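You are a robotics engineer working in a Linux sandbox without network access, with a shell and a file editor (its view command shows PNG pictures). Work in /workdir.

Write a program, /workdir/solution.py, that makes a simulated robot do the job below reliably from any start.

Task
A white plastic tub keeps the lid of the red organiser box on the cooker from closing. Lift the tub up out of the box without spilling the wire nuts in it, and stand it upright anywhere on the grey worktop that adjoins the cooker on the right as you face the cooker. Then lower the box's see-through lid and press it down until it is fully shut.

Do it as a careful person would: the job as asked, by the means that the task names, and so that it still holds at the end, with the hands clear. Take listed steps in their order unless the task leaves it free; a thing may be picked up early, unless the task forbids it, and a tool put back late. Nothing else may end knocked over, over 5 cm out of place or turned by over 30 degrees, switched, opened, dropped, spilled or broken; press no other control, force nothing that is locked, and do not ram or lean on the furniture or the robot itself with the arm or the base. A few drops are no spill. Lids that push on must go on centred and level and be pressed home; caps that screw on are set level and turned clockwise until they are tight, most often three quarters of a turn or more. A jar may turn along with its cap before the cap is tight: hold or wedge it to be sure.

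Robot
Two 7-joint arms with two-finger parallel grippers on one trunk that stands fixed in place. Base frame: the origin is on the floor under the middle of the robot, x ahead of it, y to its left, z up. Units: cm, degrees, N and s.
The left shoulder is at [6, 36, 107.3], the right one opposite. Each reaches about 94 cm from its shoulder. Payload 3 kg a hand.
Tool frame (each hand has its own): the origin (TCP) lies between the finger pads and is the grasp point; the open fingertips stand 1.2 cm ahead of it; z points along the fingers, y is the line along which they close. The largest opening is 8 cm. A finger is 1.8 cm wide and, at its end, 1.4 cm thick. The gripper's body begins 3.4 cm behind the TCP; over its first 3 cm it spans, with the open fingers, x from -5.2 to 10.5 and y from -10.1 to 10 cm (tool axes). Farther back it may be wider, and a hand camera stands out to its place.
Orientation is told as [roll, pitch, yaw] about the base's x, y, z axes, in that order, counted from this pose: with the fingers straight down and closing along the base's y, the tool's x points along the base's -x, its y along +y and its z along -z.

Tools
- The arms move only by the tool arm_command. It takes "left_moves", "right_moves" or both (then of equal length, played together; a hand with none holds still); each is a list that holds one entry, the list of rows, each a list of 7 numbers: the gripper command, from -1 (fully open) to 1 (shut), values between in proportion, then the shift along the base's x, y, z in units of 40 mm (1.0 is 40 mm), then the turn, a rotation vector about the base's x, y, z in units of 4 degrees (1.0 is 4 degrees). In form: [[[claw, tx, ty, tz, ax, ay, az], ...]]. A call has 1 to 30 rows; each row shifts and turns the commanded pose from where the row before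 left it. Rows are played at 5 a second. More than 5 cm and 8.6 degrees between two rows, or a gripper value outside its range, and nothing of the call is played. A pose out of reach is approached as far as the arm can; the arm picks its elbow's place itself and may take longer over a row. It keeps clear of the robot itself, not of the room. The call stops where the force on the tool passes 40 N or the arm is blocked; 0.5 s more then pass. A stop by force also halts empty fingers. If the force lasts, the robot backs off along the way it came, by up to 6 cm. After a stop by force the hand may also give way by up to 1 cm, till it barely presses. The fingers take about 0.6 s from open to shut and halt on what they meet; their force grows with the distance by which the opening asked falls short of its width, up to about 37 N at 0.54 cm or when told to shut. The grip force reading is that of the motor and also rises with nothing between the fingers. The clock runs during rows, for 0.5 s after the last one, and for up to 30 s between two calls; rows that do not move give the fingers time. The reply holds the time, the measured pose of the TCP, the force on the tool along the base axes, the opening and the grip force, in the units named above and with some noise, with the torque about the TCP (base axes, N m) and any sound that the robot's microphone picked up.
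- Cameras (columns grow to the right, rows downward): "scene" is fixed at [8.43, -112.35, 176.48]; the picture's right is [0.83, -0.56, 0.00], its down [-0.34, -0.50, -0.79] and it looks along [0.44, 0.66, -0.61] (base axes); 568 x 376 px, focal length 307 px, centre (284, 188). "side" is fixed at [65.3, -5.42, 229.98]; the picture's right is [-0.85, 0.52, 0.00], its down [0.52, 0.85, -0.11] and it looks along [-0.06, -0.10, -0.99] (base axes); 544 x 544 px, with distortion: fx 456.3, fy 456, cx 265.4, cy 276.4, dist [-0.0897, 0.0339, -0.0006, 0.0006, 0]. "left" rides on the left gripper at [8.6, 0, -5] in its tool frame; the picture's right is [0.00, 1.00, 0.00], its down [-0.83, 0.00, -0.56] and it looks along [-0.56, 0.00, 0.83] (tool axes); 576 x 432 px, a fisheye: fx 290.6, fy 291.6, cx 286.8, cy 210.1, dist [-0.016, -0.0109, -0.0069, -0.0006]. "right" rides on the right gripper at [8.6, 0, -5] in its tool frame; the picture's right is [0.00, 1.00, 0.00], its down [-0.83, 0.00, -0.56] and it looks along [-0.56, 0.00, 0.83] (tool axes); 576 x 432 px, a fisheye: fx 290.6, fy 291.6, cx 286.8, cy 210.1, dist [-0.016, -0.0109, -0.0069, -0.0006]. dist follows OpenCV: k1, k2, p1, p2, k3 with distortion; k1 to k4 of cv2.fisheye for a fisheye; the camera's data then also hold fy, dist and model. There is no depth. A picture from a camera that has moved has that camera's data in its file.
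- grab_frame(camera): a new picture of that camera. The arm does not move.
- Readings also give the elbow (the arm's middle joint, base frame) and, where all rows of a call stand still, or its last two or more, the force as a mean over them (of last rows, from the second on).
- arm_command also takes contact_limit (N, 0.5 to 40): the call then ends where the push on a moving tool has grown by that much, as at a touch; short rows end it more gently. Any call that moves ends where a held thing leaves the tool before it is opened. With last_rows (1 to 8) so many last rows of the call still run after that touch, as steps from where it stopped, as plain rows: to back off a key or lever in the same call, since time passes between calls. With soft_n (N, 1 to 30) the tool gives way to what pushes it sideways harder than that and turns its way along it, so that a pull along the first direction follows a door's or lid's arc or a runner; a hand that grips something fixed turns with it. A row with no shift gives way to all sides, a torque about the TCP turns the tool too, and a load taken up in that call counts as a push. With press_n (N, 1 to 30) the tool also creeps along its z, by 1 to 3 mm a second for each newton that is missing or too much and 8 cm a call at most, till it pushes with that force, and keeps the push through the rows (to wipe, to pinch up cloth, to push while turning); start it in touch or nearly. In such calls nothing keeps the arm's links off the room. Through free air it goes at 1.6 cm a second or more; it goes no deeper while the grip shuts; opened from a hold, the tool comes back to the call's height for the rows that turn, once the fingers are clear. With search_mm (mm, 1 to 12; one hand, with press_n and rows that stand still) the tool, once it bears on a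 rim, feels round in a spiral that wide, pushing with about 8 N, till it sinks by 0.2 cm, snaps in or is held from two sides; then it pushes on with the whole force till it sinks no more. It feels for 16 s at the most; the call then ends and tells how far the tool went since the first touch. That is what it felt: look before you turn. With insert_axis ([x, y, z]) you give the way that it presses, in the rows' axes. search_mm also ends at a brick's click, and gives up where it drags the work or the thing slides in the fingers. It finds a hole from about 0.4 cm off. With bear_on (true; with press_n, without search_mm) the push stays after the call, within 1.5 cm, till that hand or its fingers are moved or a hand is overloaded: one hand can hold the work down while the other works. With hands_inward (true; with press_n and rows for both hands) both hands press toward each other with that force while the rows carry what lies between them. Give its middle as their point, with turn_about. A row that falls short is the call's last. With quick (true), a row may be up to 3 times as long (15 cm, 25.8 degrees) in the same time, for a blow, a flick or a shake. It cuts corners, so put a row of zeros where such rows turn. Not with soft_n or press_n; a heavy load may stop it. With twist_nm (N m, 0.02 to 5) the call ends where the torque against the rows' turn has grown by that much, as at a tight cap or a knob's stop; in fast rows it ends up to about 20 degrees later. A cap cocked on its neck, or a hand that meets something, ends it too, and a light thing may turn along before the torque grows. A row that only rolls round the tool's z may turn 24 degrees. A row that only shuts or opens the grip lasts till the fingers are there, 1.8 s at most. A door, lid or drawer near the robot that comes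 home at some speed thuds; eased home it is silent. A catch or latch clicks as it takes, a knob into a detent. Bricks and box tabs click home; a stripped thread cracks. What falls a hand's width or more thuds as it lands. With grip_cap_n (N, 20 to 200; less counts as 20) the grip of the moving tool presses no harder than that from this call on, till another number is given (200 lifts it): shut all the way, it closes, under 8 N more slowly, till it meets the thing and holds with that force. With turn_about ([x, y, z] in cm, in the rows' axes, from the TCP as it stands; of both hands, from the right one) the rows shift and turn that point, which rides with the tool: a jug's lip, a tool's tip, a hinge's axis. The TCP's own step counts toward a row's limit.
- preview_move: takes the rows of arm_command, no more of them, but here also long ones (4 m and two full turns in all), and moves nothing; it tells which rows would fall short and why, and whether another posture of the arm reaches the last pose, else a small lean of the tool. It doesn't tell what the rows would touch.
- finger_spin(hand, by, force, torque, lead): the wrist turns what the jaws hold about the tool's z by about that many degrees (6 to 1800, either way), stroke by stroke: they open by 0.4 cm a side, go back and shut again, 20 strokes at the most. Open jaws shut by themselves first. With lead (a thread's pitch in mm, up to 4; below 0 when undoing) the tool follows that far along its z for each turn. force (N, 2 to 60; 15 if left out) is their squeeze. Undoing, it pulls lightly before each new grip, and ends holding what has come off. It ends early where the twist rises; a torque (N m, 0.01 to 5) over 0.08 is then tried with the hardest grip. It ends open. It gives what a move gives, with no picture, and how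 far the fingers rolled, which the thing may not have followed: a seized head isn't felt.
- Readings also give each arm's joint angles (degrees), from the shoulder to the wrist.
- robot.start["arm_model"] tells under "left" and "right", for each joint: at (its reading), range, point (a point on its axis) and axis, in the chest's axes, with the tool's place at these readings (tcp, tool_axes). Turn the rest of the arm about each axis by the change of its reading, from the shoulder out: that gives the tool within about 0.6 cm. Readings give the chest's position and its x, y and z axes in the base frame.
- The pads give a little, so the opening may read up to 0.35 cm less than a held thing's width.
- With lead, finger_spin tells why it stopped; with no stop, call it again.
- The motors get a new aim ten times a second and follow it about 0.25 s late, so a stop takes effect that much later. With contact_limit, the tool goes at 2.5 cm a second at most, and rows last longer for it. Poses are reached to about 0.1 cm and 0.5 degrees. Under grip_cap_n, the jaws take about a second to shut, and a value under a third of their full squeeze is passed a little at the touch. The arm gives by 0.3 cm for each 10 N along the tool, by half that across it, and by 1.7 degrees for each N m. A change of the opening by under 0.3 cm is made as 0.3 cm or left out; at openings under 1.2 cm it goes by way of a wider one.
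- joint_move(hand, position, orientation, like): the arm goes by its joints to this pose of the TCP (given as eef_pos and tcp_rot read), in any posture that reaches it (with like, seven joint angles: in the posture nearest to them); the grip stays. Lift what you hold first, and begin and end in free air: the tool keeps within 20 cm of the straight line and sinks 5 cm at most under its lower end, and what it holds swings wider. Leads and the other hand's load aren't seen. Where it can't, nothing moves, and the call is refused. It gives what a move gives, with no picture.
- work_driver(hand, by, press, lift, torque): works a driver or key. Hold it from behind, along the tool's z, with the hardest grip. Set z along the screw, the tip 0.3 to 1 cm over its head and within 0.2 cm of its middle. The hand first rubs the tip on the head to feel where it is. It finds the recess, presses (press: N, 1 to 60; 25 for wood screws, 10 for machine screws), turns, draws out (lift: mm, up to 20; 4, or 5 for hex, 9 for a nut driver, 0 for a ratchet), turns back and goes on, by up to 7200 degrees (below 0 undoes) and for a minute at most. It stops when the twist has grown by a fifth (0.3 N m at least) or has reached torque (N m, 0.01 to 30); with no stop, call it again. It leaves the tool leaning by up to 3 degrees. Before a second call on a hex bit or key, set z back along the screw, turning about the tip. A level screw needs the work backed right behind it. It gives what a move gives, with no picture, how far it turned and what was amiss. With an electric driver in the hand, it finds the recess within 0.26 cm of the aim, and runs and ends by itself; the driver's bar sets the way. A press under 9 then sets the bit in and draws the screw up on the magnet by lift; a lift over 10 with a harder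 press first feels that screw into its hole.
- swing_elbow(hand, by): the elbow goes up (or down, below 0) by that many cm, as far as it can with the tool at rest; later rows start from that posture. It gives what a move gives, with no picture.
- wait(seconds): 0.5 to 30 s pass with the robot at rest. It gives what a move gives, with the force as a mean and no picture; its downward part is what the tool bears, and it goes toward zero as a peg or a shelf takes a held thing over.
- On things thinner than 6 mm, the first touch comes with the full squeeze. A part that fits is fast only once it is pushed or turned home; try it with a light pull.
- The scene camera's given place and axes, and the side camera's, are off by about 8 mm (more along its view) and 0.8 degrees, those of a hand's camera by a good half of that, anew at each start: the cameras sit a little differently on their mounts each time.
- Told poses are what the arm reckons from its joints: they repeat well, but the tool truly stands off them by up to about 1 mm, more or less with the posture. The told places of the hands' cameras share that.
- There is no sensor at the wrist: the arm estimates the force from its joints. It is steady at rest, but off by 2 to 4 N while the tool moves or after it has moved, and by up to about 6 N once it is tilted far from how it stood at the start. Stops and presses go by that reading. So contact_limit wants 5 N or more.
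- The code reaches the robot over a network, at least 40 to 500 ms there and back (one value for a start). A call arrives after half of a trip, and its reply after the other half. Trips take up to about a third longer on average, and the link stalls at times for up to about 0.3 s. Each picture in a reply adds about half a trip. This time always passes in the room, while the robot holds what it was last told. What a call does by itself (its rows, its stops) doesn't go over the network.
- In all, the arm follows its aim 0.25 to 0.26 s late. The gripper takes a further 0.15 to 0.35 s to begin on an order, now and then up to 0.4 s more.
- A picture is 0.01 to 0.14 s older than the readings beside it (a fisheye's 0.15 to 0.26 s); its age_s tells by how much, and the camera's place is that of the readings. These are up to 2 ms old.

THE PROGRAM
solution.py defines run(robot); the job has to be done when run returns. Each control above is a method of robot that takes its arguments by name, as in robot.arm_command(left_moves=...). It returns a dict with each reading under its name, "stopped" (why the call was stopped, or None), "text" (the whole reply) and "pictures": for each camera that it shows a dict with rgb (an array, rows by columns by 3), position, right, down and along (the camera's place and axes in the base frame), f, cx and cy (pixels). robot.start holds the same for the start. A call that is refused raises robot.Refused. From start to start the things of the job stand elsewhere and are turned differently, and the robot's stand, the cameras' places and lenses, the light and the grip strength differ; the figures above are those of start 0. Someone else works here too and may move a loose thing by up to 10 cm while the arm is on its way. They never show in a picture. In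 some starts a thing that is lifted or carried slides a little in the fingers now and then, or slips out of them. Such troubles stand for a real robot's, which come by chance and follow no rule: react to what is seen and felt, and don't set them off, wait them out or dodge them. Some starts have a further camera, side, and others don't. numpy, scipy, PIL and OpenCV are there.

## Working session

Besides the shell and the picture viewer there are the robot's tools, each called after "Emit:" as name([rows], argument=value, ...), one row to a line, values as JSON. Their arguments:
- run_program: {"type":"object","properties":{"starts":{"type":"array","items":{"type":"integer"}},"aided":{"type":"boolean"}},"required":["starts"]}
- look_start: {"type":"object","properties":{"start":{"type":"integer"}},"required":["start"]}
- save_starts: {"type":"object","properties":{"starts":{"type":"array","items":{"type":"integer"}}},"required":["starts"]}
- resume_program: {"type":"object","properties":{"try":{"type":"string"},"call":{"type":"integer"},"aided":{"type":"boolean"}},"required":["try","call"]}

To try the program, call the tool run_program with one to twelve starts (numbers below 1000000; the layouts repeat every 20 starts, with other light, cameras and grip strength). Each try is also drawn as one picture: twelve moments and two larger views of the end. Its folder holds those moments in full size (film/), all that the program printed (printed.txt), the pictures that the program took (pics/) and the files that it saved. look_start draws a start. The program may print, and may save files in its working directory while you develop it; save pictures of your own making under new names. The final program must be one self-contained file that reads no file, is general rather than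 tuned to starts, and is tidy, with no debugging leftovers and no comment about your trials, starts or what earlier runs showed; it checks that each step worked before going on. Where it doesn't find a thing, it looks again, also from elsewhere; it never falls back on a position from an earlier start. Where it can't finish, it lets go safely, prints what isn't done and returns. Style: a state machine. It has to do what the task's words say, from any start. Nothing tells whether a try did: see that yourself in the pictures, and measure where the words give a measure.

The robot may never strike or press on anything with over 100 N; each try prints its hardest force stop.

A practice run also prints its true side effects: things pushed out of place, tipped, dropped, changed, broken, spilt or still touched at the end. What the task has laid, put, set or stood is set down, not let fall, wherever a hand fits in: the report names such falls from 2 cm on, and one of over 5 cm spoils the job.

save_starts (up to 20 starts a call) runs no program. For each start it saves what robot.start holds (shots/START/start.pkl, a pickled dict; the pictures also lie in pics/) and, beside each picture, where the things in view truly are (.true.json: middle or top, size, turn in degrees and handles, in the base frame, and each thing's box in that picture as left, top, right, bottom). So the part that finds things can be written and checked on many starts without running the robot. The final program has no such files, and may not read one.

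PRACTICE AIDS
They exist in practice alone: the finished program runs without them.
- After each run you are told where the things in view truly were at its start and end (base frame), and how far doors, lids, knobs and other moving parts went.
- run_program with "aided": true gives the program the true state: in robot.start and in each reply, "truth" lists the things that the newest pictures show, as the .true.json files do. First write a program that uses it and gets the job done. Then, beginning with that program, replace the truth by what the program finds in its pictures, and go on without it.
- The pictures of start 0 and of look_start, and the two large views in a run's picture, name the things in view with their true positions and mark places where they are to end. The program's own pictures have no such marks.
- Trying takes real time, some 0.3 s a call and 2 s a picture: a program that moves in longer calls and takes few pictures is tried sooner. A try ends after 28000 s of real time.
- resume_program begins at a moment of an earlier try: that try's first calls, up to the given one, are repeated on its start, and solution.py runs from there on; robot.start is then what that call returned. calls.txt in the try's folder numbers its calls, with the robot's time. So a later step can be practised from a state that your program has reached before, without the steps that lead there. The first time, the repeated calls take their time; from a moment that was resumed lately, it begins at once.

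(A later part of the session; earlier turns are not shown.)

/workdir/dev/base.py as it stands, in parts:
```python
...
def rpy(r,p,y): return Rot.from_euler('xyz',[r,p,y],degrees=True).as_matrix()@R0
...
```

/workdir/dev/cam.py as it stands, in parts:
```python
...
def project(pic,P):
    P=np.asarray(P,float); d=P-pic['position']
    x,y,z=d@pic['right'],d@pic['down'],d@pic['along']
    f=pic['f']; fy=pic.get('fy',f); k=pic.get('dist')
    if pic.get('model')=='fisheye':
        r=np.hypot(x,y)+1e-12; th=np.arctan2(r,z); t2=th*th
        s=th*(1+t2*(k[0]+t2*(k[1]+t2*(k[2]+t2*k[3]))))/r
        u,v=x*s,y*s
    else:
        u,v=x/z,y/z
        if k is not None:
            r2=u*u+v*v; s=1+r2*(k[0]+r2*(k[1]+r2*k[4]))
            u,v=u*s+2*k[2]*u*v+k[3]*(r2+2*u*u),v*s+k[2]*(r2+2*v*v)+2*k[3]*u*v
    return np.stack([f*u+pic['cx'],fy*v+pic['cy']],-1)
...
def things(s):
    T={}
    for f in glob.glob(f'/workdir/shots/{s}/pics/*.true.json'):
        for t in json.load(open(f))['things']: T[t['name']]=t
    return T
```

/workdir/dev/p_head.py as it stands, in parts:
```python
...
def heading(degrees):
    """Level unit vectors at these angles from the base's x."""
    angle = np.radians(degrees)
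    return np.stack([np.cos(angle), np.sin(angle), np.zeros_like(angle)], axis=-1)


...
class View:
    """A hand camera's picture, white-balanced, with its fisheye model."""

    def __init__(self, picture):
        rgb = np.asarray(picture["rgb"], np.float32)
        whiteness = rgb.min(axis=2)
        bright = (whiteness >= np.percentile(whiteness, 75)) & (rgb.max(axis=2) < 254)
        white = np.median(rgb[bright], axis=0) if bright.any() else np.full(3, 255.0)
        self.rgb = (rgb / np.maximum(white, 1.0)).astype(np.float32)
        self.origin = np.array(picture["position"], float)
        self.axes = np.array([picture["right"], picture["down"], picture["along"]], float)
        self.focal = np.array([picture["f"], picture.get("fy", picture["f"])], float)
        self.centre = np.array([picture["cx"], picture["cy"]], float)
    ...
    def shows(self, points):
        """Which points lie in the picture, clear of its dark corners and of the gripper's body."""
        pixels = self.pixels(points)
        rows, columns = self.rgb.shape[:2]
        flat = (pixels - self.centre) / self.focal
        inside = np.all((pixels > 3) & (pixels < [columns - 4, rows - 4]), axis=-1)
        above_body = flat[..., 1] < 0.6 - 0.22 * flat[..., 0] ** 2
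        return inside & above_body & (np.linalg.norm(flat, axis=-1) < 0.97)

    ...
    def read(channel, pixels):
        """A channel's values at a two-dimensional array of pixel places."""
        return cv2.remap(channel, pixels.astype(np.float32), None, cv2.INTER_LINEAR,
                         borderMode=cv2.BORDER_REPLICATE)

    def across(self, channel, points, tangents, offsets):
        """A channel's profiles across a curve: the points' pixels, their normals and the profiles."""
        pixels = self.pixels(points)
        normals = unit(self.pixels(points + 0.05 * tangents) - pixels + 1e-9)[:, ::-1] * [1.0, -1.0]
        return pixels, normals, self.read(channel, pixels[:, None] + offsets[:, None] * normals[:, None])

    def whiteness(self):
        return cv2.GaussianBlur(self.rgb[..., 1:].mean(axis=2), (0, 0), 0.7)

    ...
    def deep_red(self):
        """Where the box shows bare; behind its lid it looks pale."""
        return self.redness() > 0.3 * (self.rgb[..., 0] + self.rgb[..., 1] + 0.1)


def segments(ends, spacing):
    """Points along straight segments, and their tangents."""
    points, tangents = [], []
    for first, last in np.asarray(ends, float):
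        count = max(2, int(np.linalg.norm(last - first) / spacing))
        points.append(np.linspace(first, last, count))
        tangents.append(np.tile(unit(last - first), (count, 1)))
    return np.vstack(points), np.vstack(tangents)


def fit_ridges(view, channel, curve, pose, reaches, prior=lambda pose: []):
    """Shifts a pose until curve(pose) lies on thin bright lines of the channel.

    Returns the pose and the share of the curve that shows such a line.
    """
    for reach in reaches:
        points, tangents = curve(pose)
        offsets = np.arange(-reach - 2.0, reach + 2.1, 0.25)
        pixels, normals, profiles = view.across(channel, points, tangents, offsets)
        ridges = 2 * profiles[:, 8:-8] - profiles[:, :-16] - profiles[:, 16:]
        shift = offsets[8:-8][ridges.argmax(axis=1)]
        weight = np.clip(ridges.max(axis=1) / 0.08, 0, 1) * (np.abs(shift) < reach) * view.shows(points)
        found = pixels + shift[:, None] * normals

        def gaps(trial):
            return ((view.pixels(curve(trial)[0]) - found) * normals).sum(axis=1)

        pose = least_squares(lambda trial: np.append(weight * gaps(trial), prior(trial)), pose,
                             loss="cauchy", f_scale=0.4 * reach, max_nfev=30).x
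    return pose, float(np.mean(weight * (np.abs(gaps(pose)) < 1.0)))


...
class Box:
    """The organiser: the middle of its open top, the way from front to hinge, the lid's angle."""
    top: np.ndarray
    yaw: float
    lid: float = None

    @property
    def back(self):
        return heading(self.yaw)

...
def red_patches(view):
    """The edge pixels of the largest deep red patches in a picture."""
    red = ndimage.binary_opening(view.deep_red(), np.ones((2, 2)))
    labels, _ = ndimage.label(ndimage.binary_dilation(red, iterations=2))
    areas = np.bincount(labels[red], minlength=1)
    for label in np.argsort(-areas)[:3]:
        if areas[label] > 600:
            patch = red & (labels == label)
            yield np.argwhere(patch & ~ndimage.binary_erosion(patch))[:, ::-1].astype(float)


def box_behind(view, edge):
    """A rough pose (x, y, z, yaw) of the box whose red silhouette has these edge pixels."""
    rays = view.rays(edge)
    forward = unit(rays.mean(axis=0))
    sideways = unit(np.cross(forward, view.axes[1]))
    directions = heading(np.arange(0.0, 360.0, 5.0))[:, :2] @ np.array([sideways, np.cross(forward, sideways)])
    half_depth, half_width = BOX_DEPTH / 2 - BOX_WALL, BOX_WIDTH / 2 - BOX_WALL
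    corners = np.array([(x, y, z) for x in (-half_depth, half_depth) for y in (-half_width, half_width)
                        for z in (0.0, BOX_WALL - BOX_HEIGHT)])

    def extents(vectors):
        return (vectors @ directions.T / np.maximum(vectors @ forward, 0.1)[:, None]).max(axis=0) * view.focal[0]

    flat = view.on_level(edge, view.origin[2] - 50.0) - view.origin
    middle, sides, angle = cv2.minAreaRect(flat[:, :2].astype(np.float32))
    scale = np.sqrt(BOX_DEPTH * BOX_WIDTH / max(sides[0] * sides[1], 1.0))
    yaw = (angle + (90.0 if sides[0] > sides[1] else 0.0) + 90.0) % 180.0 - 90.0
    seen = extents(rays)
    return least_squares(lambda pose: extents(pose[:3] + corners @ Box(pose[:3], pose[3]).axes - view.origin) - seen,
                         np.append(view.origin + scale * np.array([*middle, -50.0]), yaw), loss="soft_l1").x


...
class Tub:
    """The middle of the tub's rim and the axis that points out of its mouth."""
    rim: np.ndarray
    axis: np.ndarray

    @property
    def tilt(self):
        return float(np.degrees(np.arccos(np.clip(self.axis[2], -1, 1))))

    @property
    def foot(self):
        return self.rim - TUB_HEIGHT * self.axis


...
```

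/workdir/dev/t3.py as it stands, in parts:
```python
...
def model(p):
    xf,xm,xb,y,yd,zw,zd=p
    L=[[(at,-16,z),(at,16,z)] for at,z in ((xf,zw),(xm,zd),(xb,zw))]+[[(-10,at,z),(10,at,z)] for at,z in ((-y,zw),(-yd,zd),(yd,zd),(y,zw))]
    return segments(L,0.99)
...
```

View /workdir/v/z.png

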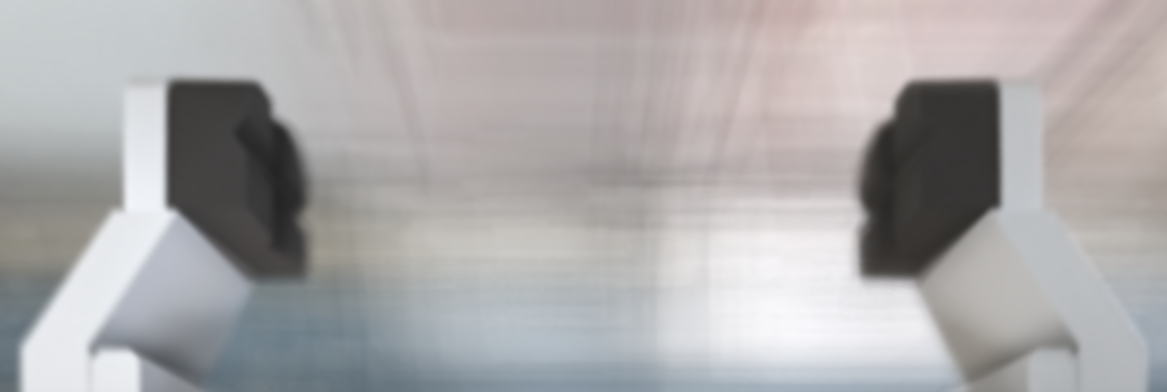

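```bash
cd /workdir/dev; cat > see.py <<'EOF'
"""Takes the tub out of the organiser box, stands it on the worktop and presses the lid shut.

Units are cm, degrees and N, in the robot's base frame. Only the shapes of the things are known
beforehand; their places come from the hand cameras and from touch. Job is the state machine.
"""
from collections import Counter
from dataclasses import dataclass
from enum import Enum, auto
from itertools import product

import cv2
import numpy as np
from scipy import ndimage
from scipy.optimize import least_squares
from scipy.spatial.transform import Rotation

UP = np.array([0.0, 0.0, 1.0])

# The things.
BOX_DEPTH, BOX_WIDTH, BOX_HEIGHT, BOX_WALL, BOX_FLOOR = 23.8, 36.0, 4.6, 0.6, 0.5
DIVIDER_ASIDE, DIVIDER_DROP = 6.0, 0.2
HINGE_BACK, HINGE_RISE = 12.25, 0.9
LID_LENGTH, LID_SKIN, TAB_LENGTH, TAB_WIDTH = 24.4, 0.4, 2.1, 8.0
TUB_RADIUS, TUB_HEIGHT, TUB_TAPER = 4.38, 8.0, 6.4

# The gripper, in its tool frame.
FULL_OPENING, FINGERTIP, FINGER_HALF_WIDTH = 8.0, 1.2, 0.9
PAD_CORNER = (0.85, 0.95, 1.1)
FINGERS_DOWN = np.diag([-1.0, 1.0, -1.0])
HAND_HULL = np.array([*product(np.linspace(-5.2, 10.5, 6), np.linspace(-10.1, 10.1, 7), (-3.4, -6.4)),
                      *product((-6.0, 0.0, 6.0), (-6.0, 0.0, 6.0), np.arange(-26.0, -8.0, 4.0))])

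# The handling.
PINCH_DEPTH = 1.4           # of the TCP under the rim
PINCH_OPENING = 3.2
PINCH_FORCE = 20
HOVER = 7.0                 # of the hand over the pinch, where it takes its last look
CARRY_GAP = 2.8             # of the tub's foot over what it passes
WORKTOP_ROOM = (14.0, 11.0, 8.0)    # wanted round the tub's middle, the best first
REACH_SPARE = 2.2           # of the wrist, short of a stretched arm
PRESS_RADIUS = 23.0         # of the fingertips from the hinge
PRESS_FORCES = (16, 26, 36)


def unit(vector):
    return vector / np.linalg.norm(vector, axis=-1, keepdims=True)


def heading(degrees):
    """Level unit vectors at these angles from the base's x."""
    angle = np.radians(degrees)
    return np.stack([np.cos(angle), np.sin(angle), np.zeros_like(angle)], axis=-1)


def turn(axis, degrees):
    return Rotation.from_rotvec(np.radians(degrees) * np.asarray(axis, float)).as_matrix()


def level_grid(middle, steps):
    return middle + np.stack(np.broadcast_arrays(steps[:, None], steps[None, :], 0.0), axis=-1)


def segments(ends, spacing):
    """Points along straight segments, and their tangents."""
    points, tangents = [], []
    for first, last in np.asarray(ends, float):
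        count = max(2, int(np.linalg.norm(last - first) / spacing))
        points.append(np.linspace(first, last, count))
        tangents.append(np.tile(unit(last - first), (count, 1)))
    return np.vstack(points), np.vstack(tangents)


@dataclass
class Pose:
    """A place of the TCP, with the tool's axes as columns."""
    point: np.ndarray
    axes: np.ndarray

    def shifted(self, by):
        return Pose(self.point + by, self.axes)

    def turn_to(self, other):
        return Rotation.from_matrix(other.axes @ self.axes.T).as_rotvec(degrees=True)

    def towards(self, other, share):
        return Pose(self.point + share * (other.point - self.point), turn(self.turn_to(other), share) @ self.axes)

    def distance(self, other):
        return float(np.linalg.norm(other.point - self.point))

    def place(self, points):
        return self.point + points @ self.axes.T


@dataclass
class Box:
    """The organiser: the middle of its open top, the way from front to hinge, the lid's angle."""
    top: np.ndarray
    yaw: float
    lid: float = None

    @property
    def axes(self):
        """Rows: towards the hinge, along it to the left, up."""
        return np.array([heading(self.yaw), heading(self.yaw + 90.0), UP])

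    @property
    def hinge(self):
        return self.place([HINGE_BACK, 0.0, HINGE_RISE])

    def place(self, points):
        return self.top + np.asarray(points, float) @ self.axes

    def local(self, points):
        return (points - self.top) @ self.axes.T

    def covers(self, point, margin=0.0):
        return bool(np.all(np.abs(self.local(point)[:2]) < np.array([BOX_DEPTH, BOX_WIDTH]) / 2 + margin))

    def lid_axes(self, angle):
        """Rows: outward from the hinge, along it to the left, out of the lid's upper face."""
        return np.diag([-1.0, 1.0, 1.0]) @ self.axes @ turn(self.axes[1], angle).T

    def on_lid(self, angle, points):
        return self.hinge + np.asarray(points, float) @ self.lid_axes(angle)

    def lid_distance(self, points):
        length = LID_LENGTH + TAB_LENGTH
        local = (points - self.on_lid(self.lid, [length / 2, 0, 0])) @ self.lid_axes(self.lid).T
        return float(np.linalg.norm(np.maximum(np.abs(local) - [length / 2, BOX_WIDTH / 2, 0], 0), axis=-1).min())

    def hand_axes(self, lean):
        """The tool square to the box, its fingers leaning from straight down towards the hinge."""
        return turn(UP, self.yaw) @ turn([0, 1, 0], -lean) @ FINGERS_DOWN


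@dataclass
class Tub:
    """The middle of the tub's rim and the axis that points out of its mouth."""
    rim: np.ndarray
    axis: np.ndarray

    @property
    def tilt(self):
        return float(np.degrees(np.arccos(np.clip(self.axis[2], -1, 1))))

    @property
    def foot(self):
        return self.rim - TUB_HEIGHT * self.axis

    @property
    def frame(self):
        return Pose(self.rim, Rotation.align_vectors([self.axis], [UP])[0].as_matrix())


@dataclass
class Worktop:
    """A grid of points on the worktop's level, each with its distance to the nearest edge or thing."""
    points: np.ndarray
    room: np.ndarray

    def room_at(self, point):
        return float(self.room.flat[np.linalg.norm(self.points - point, axis=-1).argmin()])

    def spot(self, room, near):
        free = self.points[self.room >= room]
        return free[np.linalg.norm(free - near, axis=1).argmin()] if len(free) else None


# ------------------------------------------------------------------------------------ seeing

class View:
    """A hand camera's picture, white-balanced, with its fisheye model.

    mount is how far the camera truly sits from its told place, in the picture's axes.
    """

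    def __init__(self, picture, mount):
        rgb = np.asarray(picture["rgb"], np.float32)
        least = rgb.min(axis=2)
        white = np.median(rgb[least >= np.percentile(least, 75)], axis=0)
        red, green, blue = np.moveaxis(cv2.GaussianBlur(rgb / np.maximum(white, 1), (0, 0), 0.7), 2, 0)
        self.colours = np.dstack([red, green, blue])
        self.whiteness = (green + blue) / 2
        self.redness = red - green - np.maximum(green - blue, 0)
        self.deep_red = self.redness > 0.3 * (red + green + 0.1)
        self.axes = np.array([picture["right"], picture["down"], picture["along"]], float)
        self.origin = np.array(picture["position"], float) + mount @ self.axes
        self.focal = np.array([picture["f"], picture.get("fy", picture["f"])], float)
        self.centre = np.array([picture["cx"], picture["cy"]], float)
        self.bend = np.append(np.asarray(picture.get("dist", np.zeros(4)), float)[3::-1], 1.0)

    def pixels(self, points):
        local = (points - self.origin) @ self.axes.T
        across = np.linalg.norm(local[..., :2], axis=-1) + 1e-9
        angle = np.minimum(np.arctan2(across, local[..., 2]), 1.35)
        stretch = angle * np.polyval(self.bend, angle ** 2) / across
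        return local[..., :2] * stretch[..., None] * self.focal + self.centre

    def rays(self, pixels):
        flat = (pixels - self.centre) / self.focal
        bent = np.linalg.norm(flat, axis=-1, keepdims=True) + 1e-9
        angle = bent
        for _ in range(8):
            angle = bent / np.polyval(self.bend, np.minimum(angle, 1.35) ** 2)
        return np.concatenate([flat * np.sin(angle) / bent, np.cos(angle)], axis=-1) @ self.axes

    def shows(self, points):
        """Which points lie in the picture, clear of its dark corners and of the gripper's body."""
        pixels = self.pixels(points)
        rows, columns = self.whiteness.shape
        flat = (pixels - self.centre) / self.focal
        inside = np.all((pixels > 3) & (pixels < [columns - 4, rows - 4]), axis=-1)
        above_body = flat[..., 1] < 0.6 - 0.22 * flat[..., 0] ** 2
        return inside & above_body & (np.linalg.norm(flat, axis=-1) < 0.97)

    @staticmethod
    def read(channel, pixels):
        """A channel's values at a two-dimensional array of pixel places."""
        return cv2.remap(np.asarray(channel, np.float32), pixels.astype(np.float32), None, cv2.INTER_LINEAR,
                         borderMode=cv2.BORDER_REPLICATE)

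    def across(self, channel, points, tangents, offsets):
        """A channel's profiles across a curve: the points' pixels, their normals and the profiles."""
        pixels = self.pixels(points)
        normals = unit(self.pixels(points + 0.05 * tangents) - pixels + 1e-9)[:, ::-1] * [1.0, -1.0]
        return pixels, normals, self.read(channel, pixels[:, None] + offsets[:, None] * normals[:, None])


def find_mount(view, pose, opening):
    """How far the camera sits from its told place, from where the black finger pads show; or None."""
    face, thick, tip = PAD_CORNER
    edges = [((y, tip), (0.0, 1.0)) for y in np.linspace(0.15, thick - 0.15, 8)]
    edges += [((thick, z), (1.0, 0.0)) for z in np.linspace(tip - 1.4, tip - 0.15, 8)]
    dark = [np.subtract(point, 0.07 * np.array(outward)) for point, outward in edges]
    dark += list(product((0.3, thick - 0.3), (tip - 0.4, tip - 1.2)))
    light = [np.add(point, 0.07 * np.array(outward)) for point, outward in edges]
    points = pose.place(np.array([(face, side * (opening / 2 + y), z) for y, z in dark + light for side in (-1, 1)]))
    weights = np.repeat([0.5 / len(dark), -0.5 / len(light)], [2 * len(dark), 2 * len(light)])
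    darkness = np.clip((0.5 - cv2.GaussianBlur(view.colours.max(axis=2), (0, 0), 0.7)) / 0.25, 0, 1)
    mount = np.zeros(3)
    for step, counts in ((0.12, (11, 11, 20)), (0.03, (5, 5, 8))):
        trials = mount + step * np.array(list(product(*(range(-count, count + 1) for count in counts))))
        scores = view.read(darkness, view.pixels(points - (trials @ view.axes)[:, None])) @ weights
        mount = trials[scores.argmax()]
    return mount if scores.max() > 0.55 else None


def fit_ridges(view, channel, curve, pose, reaches, prior=lambda pose: []):
    """Shifts a pose until curve(pose) lies on thin bright lines of the channel.

    Returns the pose and the share of the curve that shows such a line.
    """
    for reach in reaches:
        points, tangents = curve(pose)
        offsets = np.arange(-reach - 2.0, reach + 2.1, 0.25)
        pixels, normals, profiles = view.across(channel, points, tangents, offsets)
        ridges = 2 * profiles[:, 8:-8] - profiles[:, :-16] - profiles[:, 16:]
        shift = offsets[8:-8][ridges.argmax(axis=1)]
        weight = np.clip(ridges.max(axis=1) / 0.08, 0, 1) * (np.abs(shift) < reach) * view.shows(points)
        found = pixels + shift[:, None] * normals

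        def gaps(trial):
            return ((view.pixels(curve(trial)[0]) - found) * normals).sum(axis=1)

        pose = least_squares(lambda trial: np.append(weight * gaps(trial), prior(trial)), pose,
                             loss="cauchy", f_scale=0.4 * reach, max_nfev=30).x
    return pose, float(np.mean(weight * (np.abs(gaps(pose)) < 1.0)))


def red_patches(view):
    """The edge pixels of the largest deep red patches in a picture."""
    red = ndimage.binary_opening(view.deep_red, np.ones((2, 2)))
    labels, _ = ndimage.label(ndimage.binary_dilation(red, iterations=2))
    areas = np.bincount(labels[red], minlength=1)
    for label in np.argsort(-areas)[:3]:
        if areas[label] > 600:
            patch = red & (labels == label)
            yield np.argwhere(patch & ~ndimage.binary_erosion(patch))[:, ::-1].astype(float)


def box_behind(view, edge):
    """A rough pose (x, y, z, yaw) of the box whose red silhouette has these edge pixels."""
    rays = view.rays(edge)
    forward = unit(rays.mean(axis=0))
    sideways = unit(np.cross(forward, view.axes[1]))
    directions = heading(np.arange(0.0, 360.0, 5.0))[:, :2] @ np.array([sideways, np.cross(forward, sideways)])
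    x, y = BOX_DEPTH / 2 - BOX_WALL, BOX_WIDTH / 2 - BOX_WALL
    corners = list(product((-x, x), (-y, y), (0.0, BOX_WALL - BOX_HEIGHT)))

    def extents(vectors):
        return (vectors @ directions.T / np.maximum(vectors @ forward, 0.1)[:, None]).max(axis=0) * view.focal[0]

    level = rays[:, :2] / np.maximum(-rays[:, 2:], 0.05)
    middle, sides, angle = cv2.minAreaRect(level.astype(np.float32))
    drop = np.sqrt(BOX_DEPTH * BOX_WIDTH / max(sides[0] * sides[1], 1e-3))
    yaw = (angle + (90.0 if sides[0] > sides[1] else 0.0) + 90.0) % 180.0 - 90.0
    seen = extents(rays)
    return least_squares(lambda pose: extents(Box(pose[:3], pose[3]).place(corners) - view.origin) - seen,
                         np.append(view.origin + drop * np.array([*middle, -1.0]), yaw), loss="soft_l1").x


def find_box(view, known=None):
    """The box, fitted to the tops of its walls and dividers, or None."""
    x, y = (BOX_DEPTH - BOX_WALL) / 2, (BOX_WIDTH - BOX_WALL) / 2
    lengthwise = [(-x, 0.0), (0.0, -DIVIDER_DROP), (x, 0.0)]
    crosswise = [(-y, 0.0), (-DIVIDER_ASIDE, -DIVIDER_DROP), (DIVIDER_ASIDE, -DIVIDER_DROP), (y, 0.0)]
    points, tangents = segments([[(at, 1.5 - y, z), (at, y - 1.5, z)] for at, z in lengthwise]
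                                + [[(1.5 - x, at, z), (x - 1.5, at, z)] for at, z in crosswise], 0.8)

    def curve(pose):
        box = Box(pose[:3], pose[3])
        return box.place(points), tangents @ box.axes

    guesses = [box_behind(view, edge) for edge in red_patches(view)]
    if known is not None:
        guesses.append(np.append(known.top, known.yaw))
    fits = [fit_ridges(view, view.redness, curve, guess, (6, 4, 2, 2)) for guess in guesses]
    pose, share = max(fits, key=lambda fit: fit[1], default=(None, 0.0))
    return Box(pose[:3], pose[3]) if share > 0.55 else None


def find_lid(view, box):
    """The angle at which the lid's outline meets edges and no bare red shows through it, or None."""
    half, tab, end = BOX_WIDTH / 2, TAB_WIDTH / 2, LID_LENGTH + TAB_LENGTH
    edges = [[(6, -half), (LID_LENGTH, -half)], [(LID_LENGTH, -half), (LID_LENGTH, -tab)], [(end, -tab), (end, tab)],
             [(LID_LENGTH, tab), (LID_LENGTH, half)], [(LID_LENGTH, half), (6, half)]]
    points, tangents = segments(np.pad(edges, ((0, 0), (0, 0), (0, 1))), 0.4)
    face = np.array([list(product(np.arange(2.0, LID_LENGTH - 1), np.arange(2 - half, half - 1), [0.0]))])
    bare = view.deep_red.astype(np.float32)

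    def score(angle):
        outline, covered = box.on_lid(angle, points), box.on_lid(angle, face)
        steps = []
        for channel in (view.whiteness, 3.0 * view.redness):
            profiles = view.across(channel, outline, tangents @ box.lid_axes(angle), np.arange(-3.0, 3.1))[2]
            steps.append(ndimage.uniform_filter1d(profiles[:, 2:] - profiles[:, :-2], 5, axis=0))
        strength = np.hypot(*steps) @ np.array([1, 2, 3, 2, 1]) / 9
        return (np.mean(np.tanh(strength / 0.08) * view.shows(outline))
                - np.mean(view.read(bare, view.pixels(covered)) * view.shows(covered)))

    angles = np.arange(-4.0, 106.0, 0.5)
    scores = np.array([score(angle) for angle in angles])
    return float(angles[scores.argmax()]) if scores.max() > 0.45 else None


def ring_candidates(view, middle, span):
    """The likeliest middles of a level rim at the height of middle and within span of it, with scores."""
    cell, margin = 0.2, 26
    size = int(span / cell)
    grid = level_grid(middle, cell * np.arange(-size - margin, size + margin + 1))
    blur = max(0.3, 0.4 * cell * view.focal[0] / np.linalg.norm(middle - view.origin))
    flat = view.read(cv2.GaussianBlur(view.whiteness, (0, 0), blur), view.pixels(grid))
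    shown = view.shows(grid)

    def shifted(image, by):
        row, column = margin + np.rint(by[:2] / cell).astype(int)
        return image[row:row + 2 * size + 1, column:column + 2 * size + 1]

    score = 0.0
    for way in heading(np.arange(0.0, 360.0, 7.5)):
        inside, on, outside = (shifted(flat, (TUB_RADIUS + step) * way) for step in (-0.45, 0.0, 0.45))
        score = score + np.clip(2 * on - inside - outside, -0.1, 0.1) * shifted(shown, TUB_RADIUS * way)
    peaks = np.argwhere(score == ndimage.maximum_filter(score, 15))
    peaks = peaks[np.argsort(-score[tuple(peaks.T)])[:2]]
    return [(score[row, column], grid[row + margin, column + margin]) for row, column in peaks]


def fit_tub(view, guess):
    """Fits the rim from a guess; returns the tub and the share of the rim that shows."""
    ring = heading(np.arange(0.0, 360.0, 4.0))
    start = guess.frame.axes

    def axes(pose):
        return start @ turn([pose[3], pose[4], 0.0], 1.0)

    def curve(pose):
        return pose[:3] + TUB_RADIUS * ring @ axes(pose).T, np.cross(UP, ring) @ axes(pose).T

    pose, share = fit_ridges(view, view.whiteness, curve, np.append(guess.rim, [0.0, 0.0]), (5, 3, 2, 2),
                             prior=lambda pose: 0.1 * pose[3:])
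    return Tub(pose[:3], axes(pose)[:, 2]), share


def find_tub(view, middle, span, heights=(-1.2, -0.6, 0.0, 0.6, 1.2)):
    """The tub with its rim within span of middle and about one of these heights over it, or None."""
    candidates = [found for height in heights for found in ring_candidates(view, middle + height * UP, span)]
    candidates.sort(key=lambda found: -found[0])
    tub, share = max((fit_tub(view, Tub(rim, UP)) for _, rim in candidates[:5]), key=lambda fit: fit[1])
    return tub if share > 0.7 else None


def find_worktop(view, box):
    """The widest plain grey area at the cooker's level that begins near the box's right side, or None."""
    cell = 0.5
    grid = level_grid(box.place([5.0, -BOX_WIDTH / 2 - 35.0, -BOX_HEIGHT]), np.arange(-50.0, 50.1, cell))
    colours = view.read(cv2.GaussianBlur(view.colours, (0, 0), 1.0), view.pixels(grid))
    logs = np.log(cv2.GaussianBlur(colours, (0, 0), 0.7) + 0.05)
    light, warmth = logs.mean(axis=2), logs[..., 0] - logs[..., 2]
    steepness = np.hypot(np.hypot(*np.gradient(light)), 2.0 * np.hypot(*np.gradient(warmth))) / cell
    local = box.local(grid)
    beyond = -local[..., 1] - BOX_WIDTH / 2
    plain = (steepness < 0.06) & (np.abs(warmth) < 0.15) & (light > -1.0) & (beyond > 0) & view.shows(grid)
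    labels, _ = ndimage.label(ndimage.binary_opening(plain, iterations=2))
    beside = labels[(beyond < 35.0) & (local[..., 0] > 0) & (local[..., 0] < BOX_DEPTH) & (labels > 0)]
    if not beside.size:
        return None
    top = labels == np.bincount(beside).argmax()
    holes, count = ndimage.label(ndimage.binary_fill_holes(top) & ~top)
    for hole in range(1, count + 1):
        if steepness[holes == hole].max() < 0.12:   # a gleam or a soft shadow, not a thing
            top |= holes == hole
    room = ndimage.distance_transform_edt(np.pad(top, 1))[1:-1, 1:-1] * cell
    return Worktop(grid, room) if room.max() >= WORKTOP_ROOM[-1] else None
EOF
cat > t7.py <<'EOF'
from cam import start, things
from base import rpy
from see import *
import time
np.set_printoptions(suppress=True,linewidth=200)
E=[];ims=[]
for s in range(20):
    d=start(s); T=things(s); c=np.array(T['empty mixing cup']['centre']); w=np.array(T['right worktop']['top'])+[-27,42,0]; V={}
    t=time.time()
    for h in('left','right'):
        m=find_mount(View(d['pictures'][h],np.zeros(3)),Pose(np.array(d[h+'_eef_pos']),rpy(*d[h+'_tcp_rot'])),d[h+'_gripper_width']); V[h]=View(d['pictures'][h],m)
    b=find_box(V['left']); tb=find_tub(V['left'],b.top+3.9*UP,20); W=find_worktop(V['right'],b); sp=W.spot(14,tb.rim)
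    E.append([*m,*(b.top-c-[5.85,0,.1]),*(tb.rim-c-4*UP),find_lid(V['left'],b),*(sp-w),W.room.max(),time.time()-t])
    im=np.clip(V['right'].read(V['right'].colours,V['right'].pixels(W.points))[...,::-1]*220,0,255).astype(np.uint8); im[(W.room>0)&(W.room<.8)]=(0,255,0); im[(W.room>=14)&(W.room<14.6)]=(255,0,0); ims.append(im[::-1,::-1])
E=np.array(E); print(np.array([E.mean(0),E.std(0),E.min(0),E.max(0)]).round(2))
cv2.imwrite('../v/z.png',np.vstack([np.hstack(ims[r*5:r*5+5]) for r in range(4)]))
EOF
python3 t7.py
```

```text
[[ 0.06 -0.11  0.15 -0.02 -0.19 -0.24  0.27 -0.15 -0.91 71.1  11.64 -7.04  0.26 23.63  0.83]
 [ 0.28  0.22  0.65  0.2   0.26  0.17  0.29  0.23  0.33  0.41  0.36  0.36  0.17  2.15  0.08]
 [-0.54 -0.63 -1.11 -0.37 -0.71 -0.5  -0.26 -0.63 -1.55 70.5  11.14 -7.82 -0.   19.5   0.74]
 [ 0.63  0.33  1.38  0.25  0.38  0.02  0.86  0.32 -0.42 72.   12.59 -6.39  0.52 26.5   1.05]]
```

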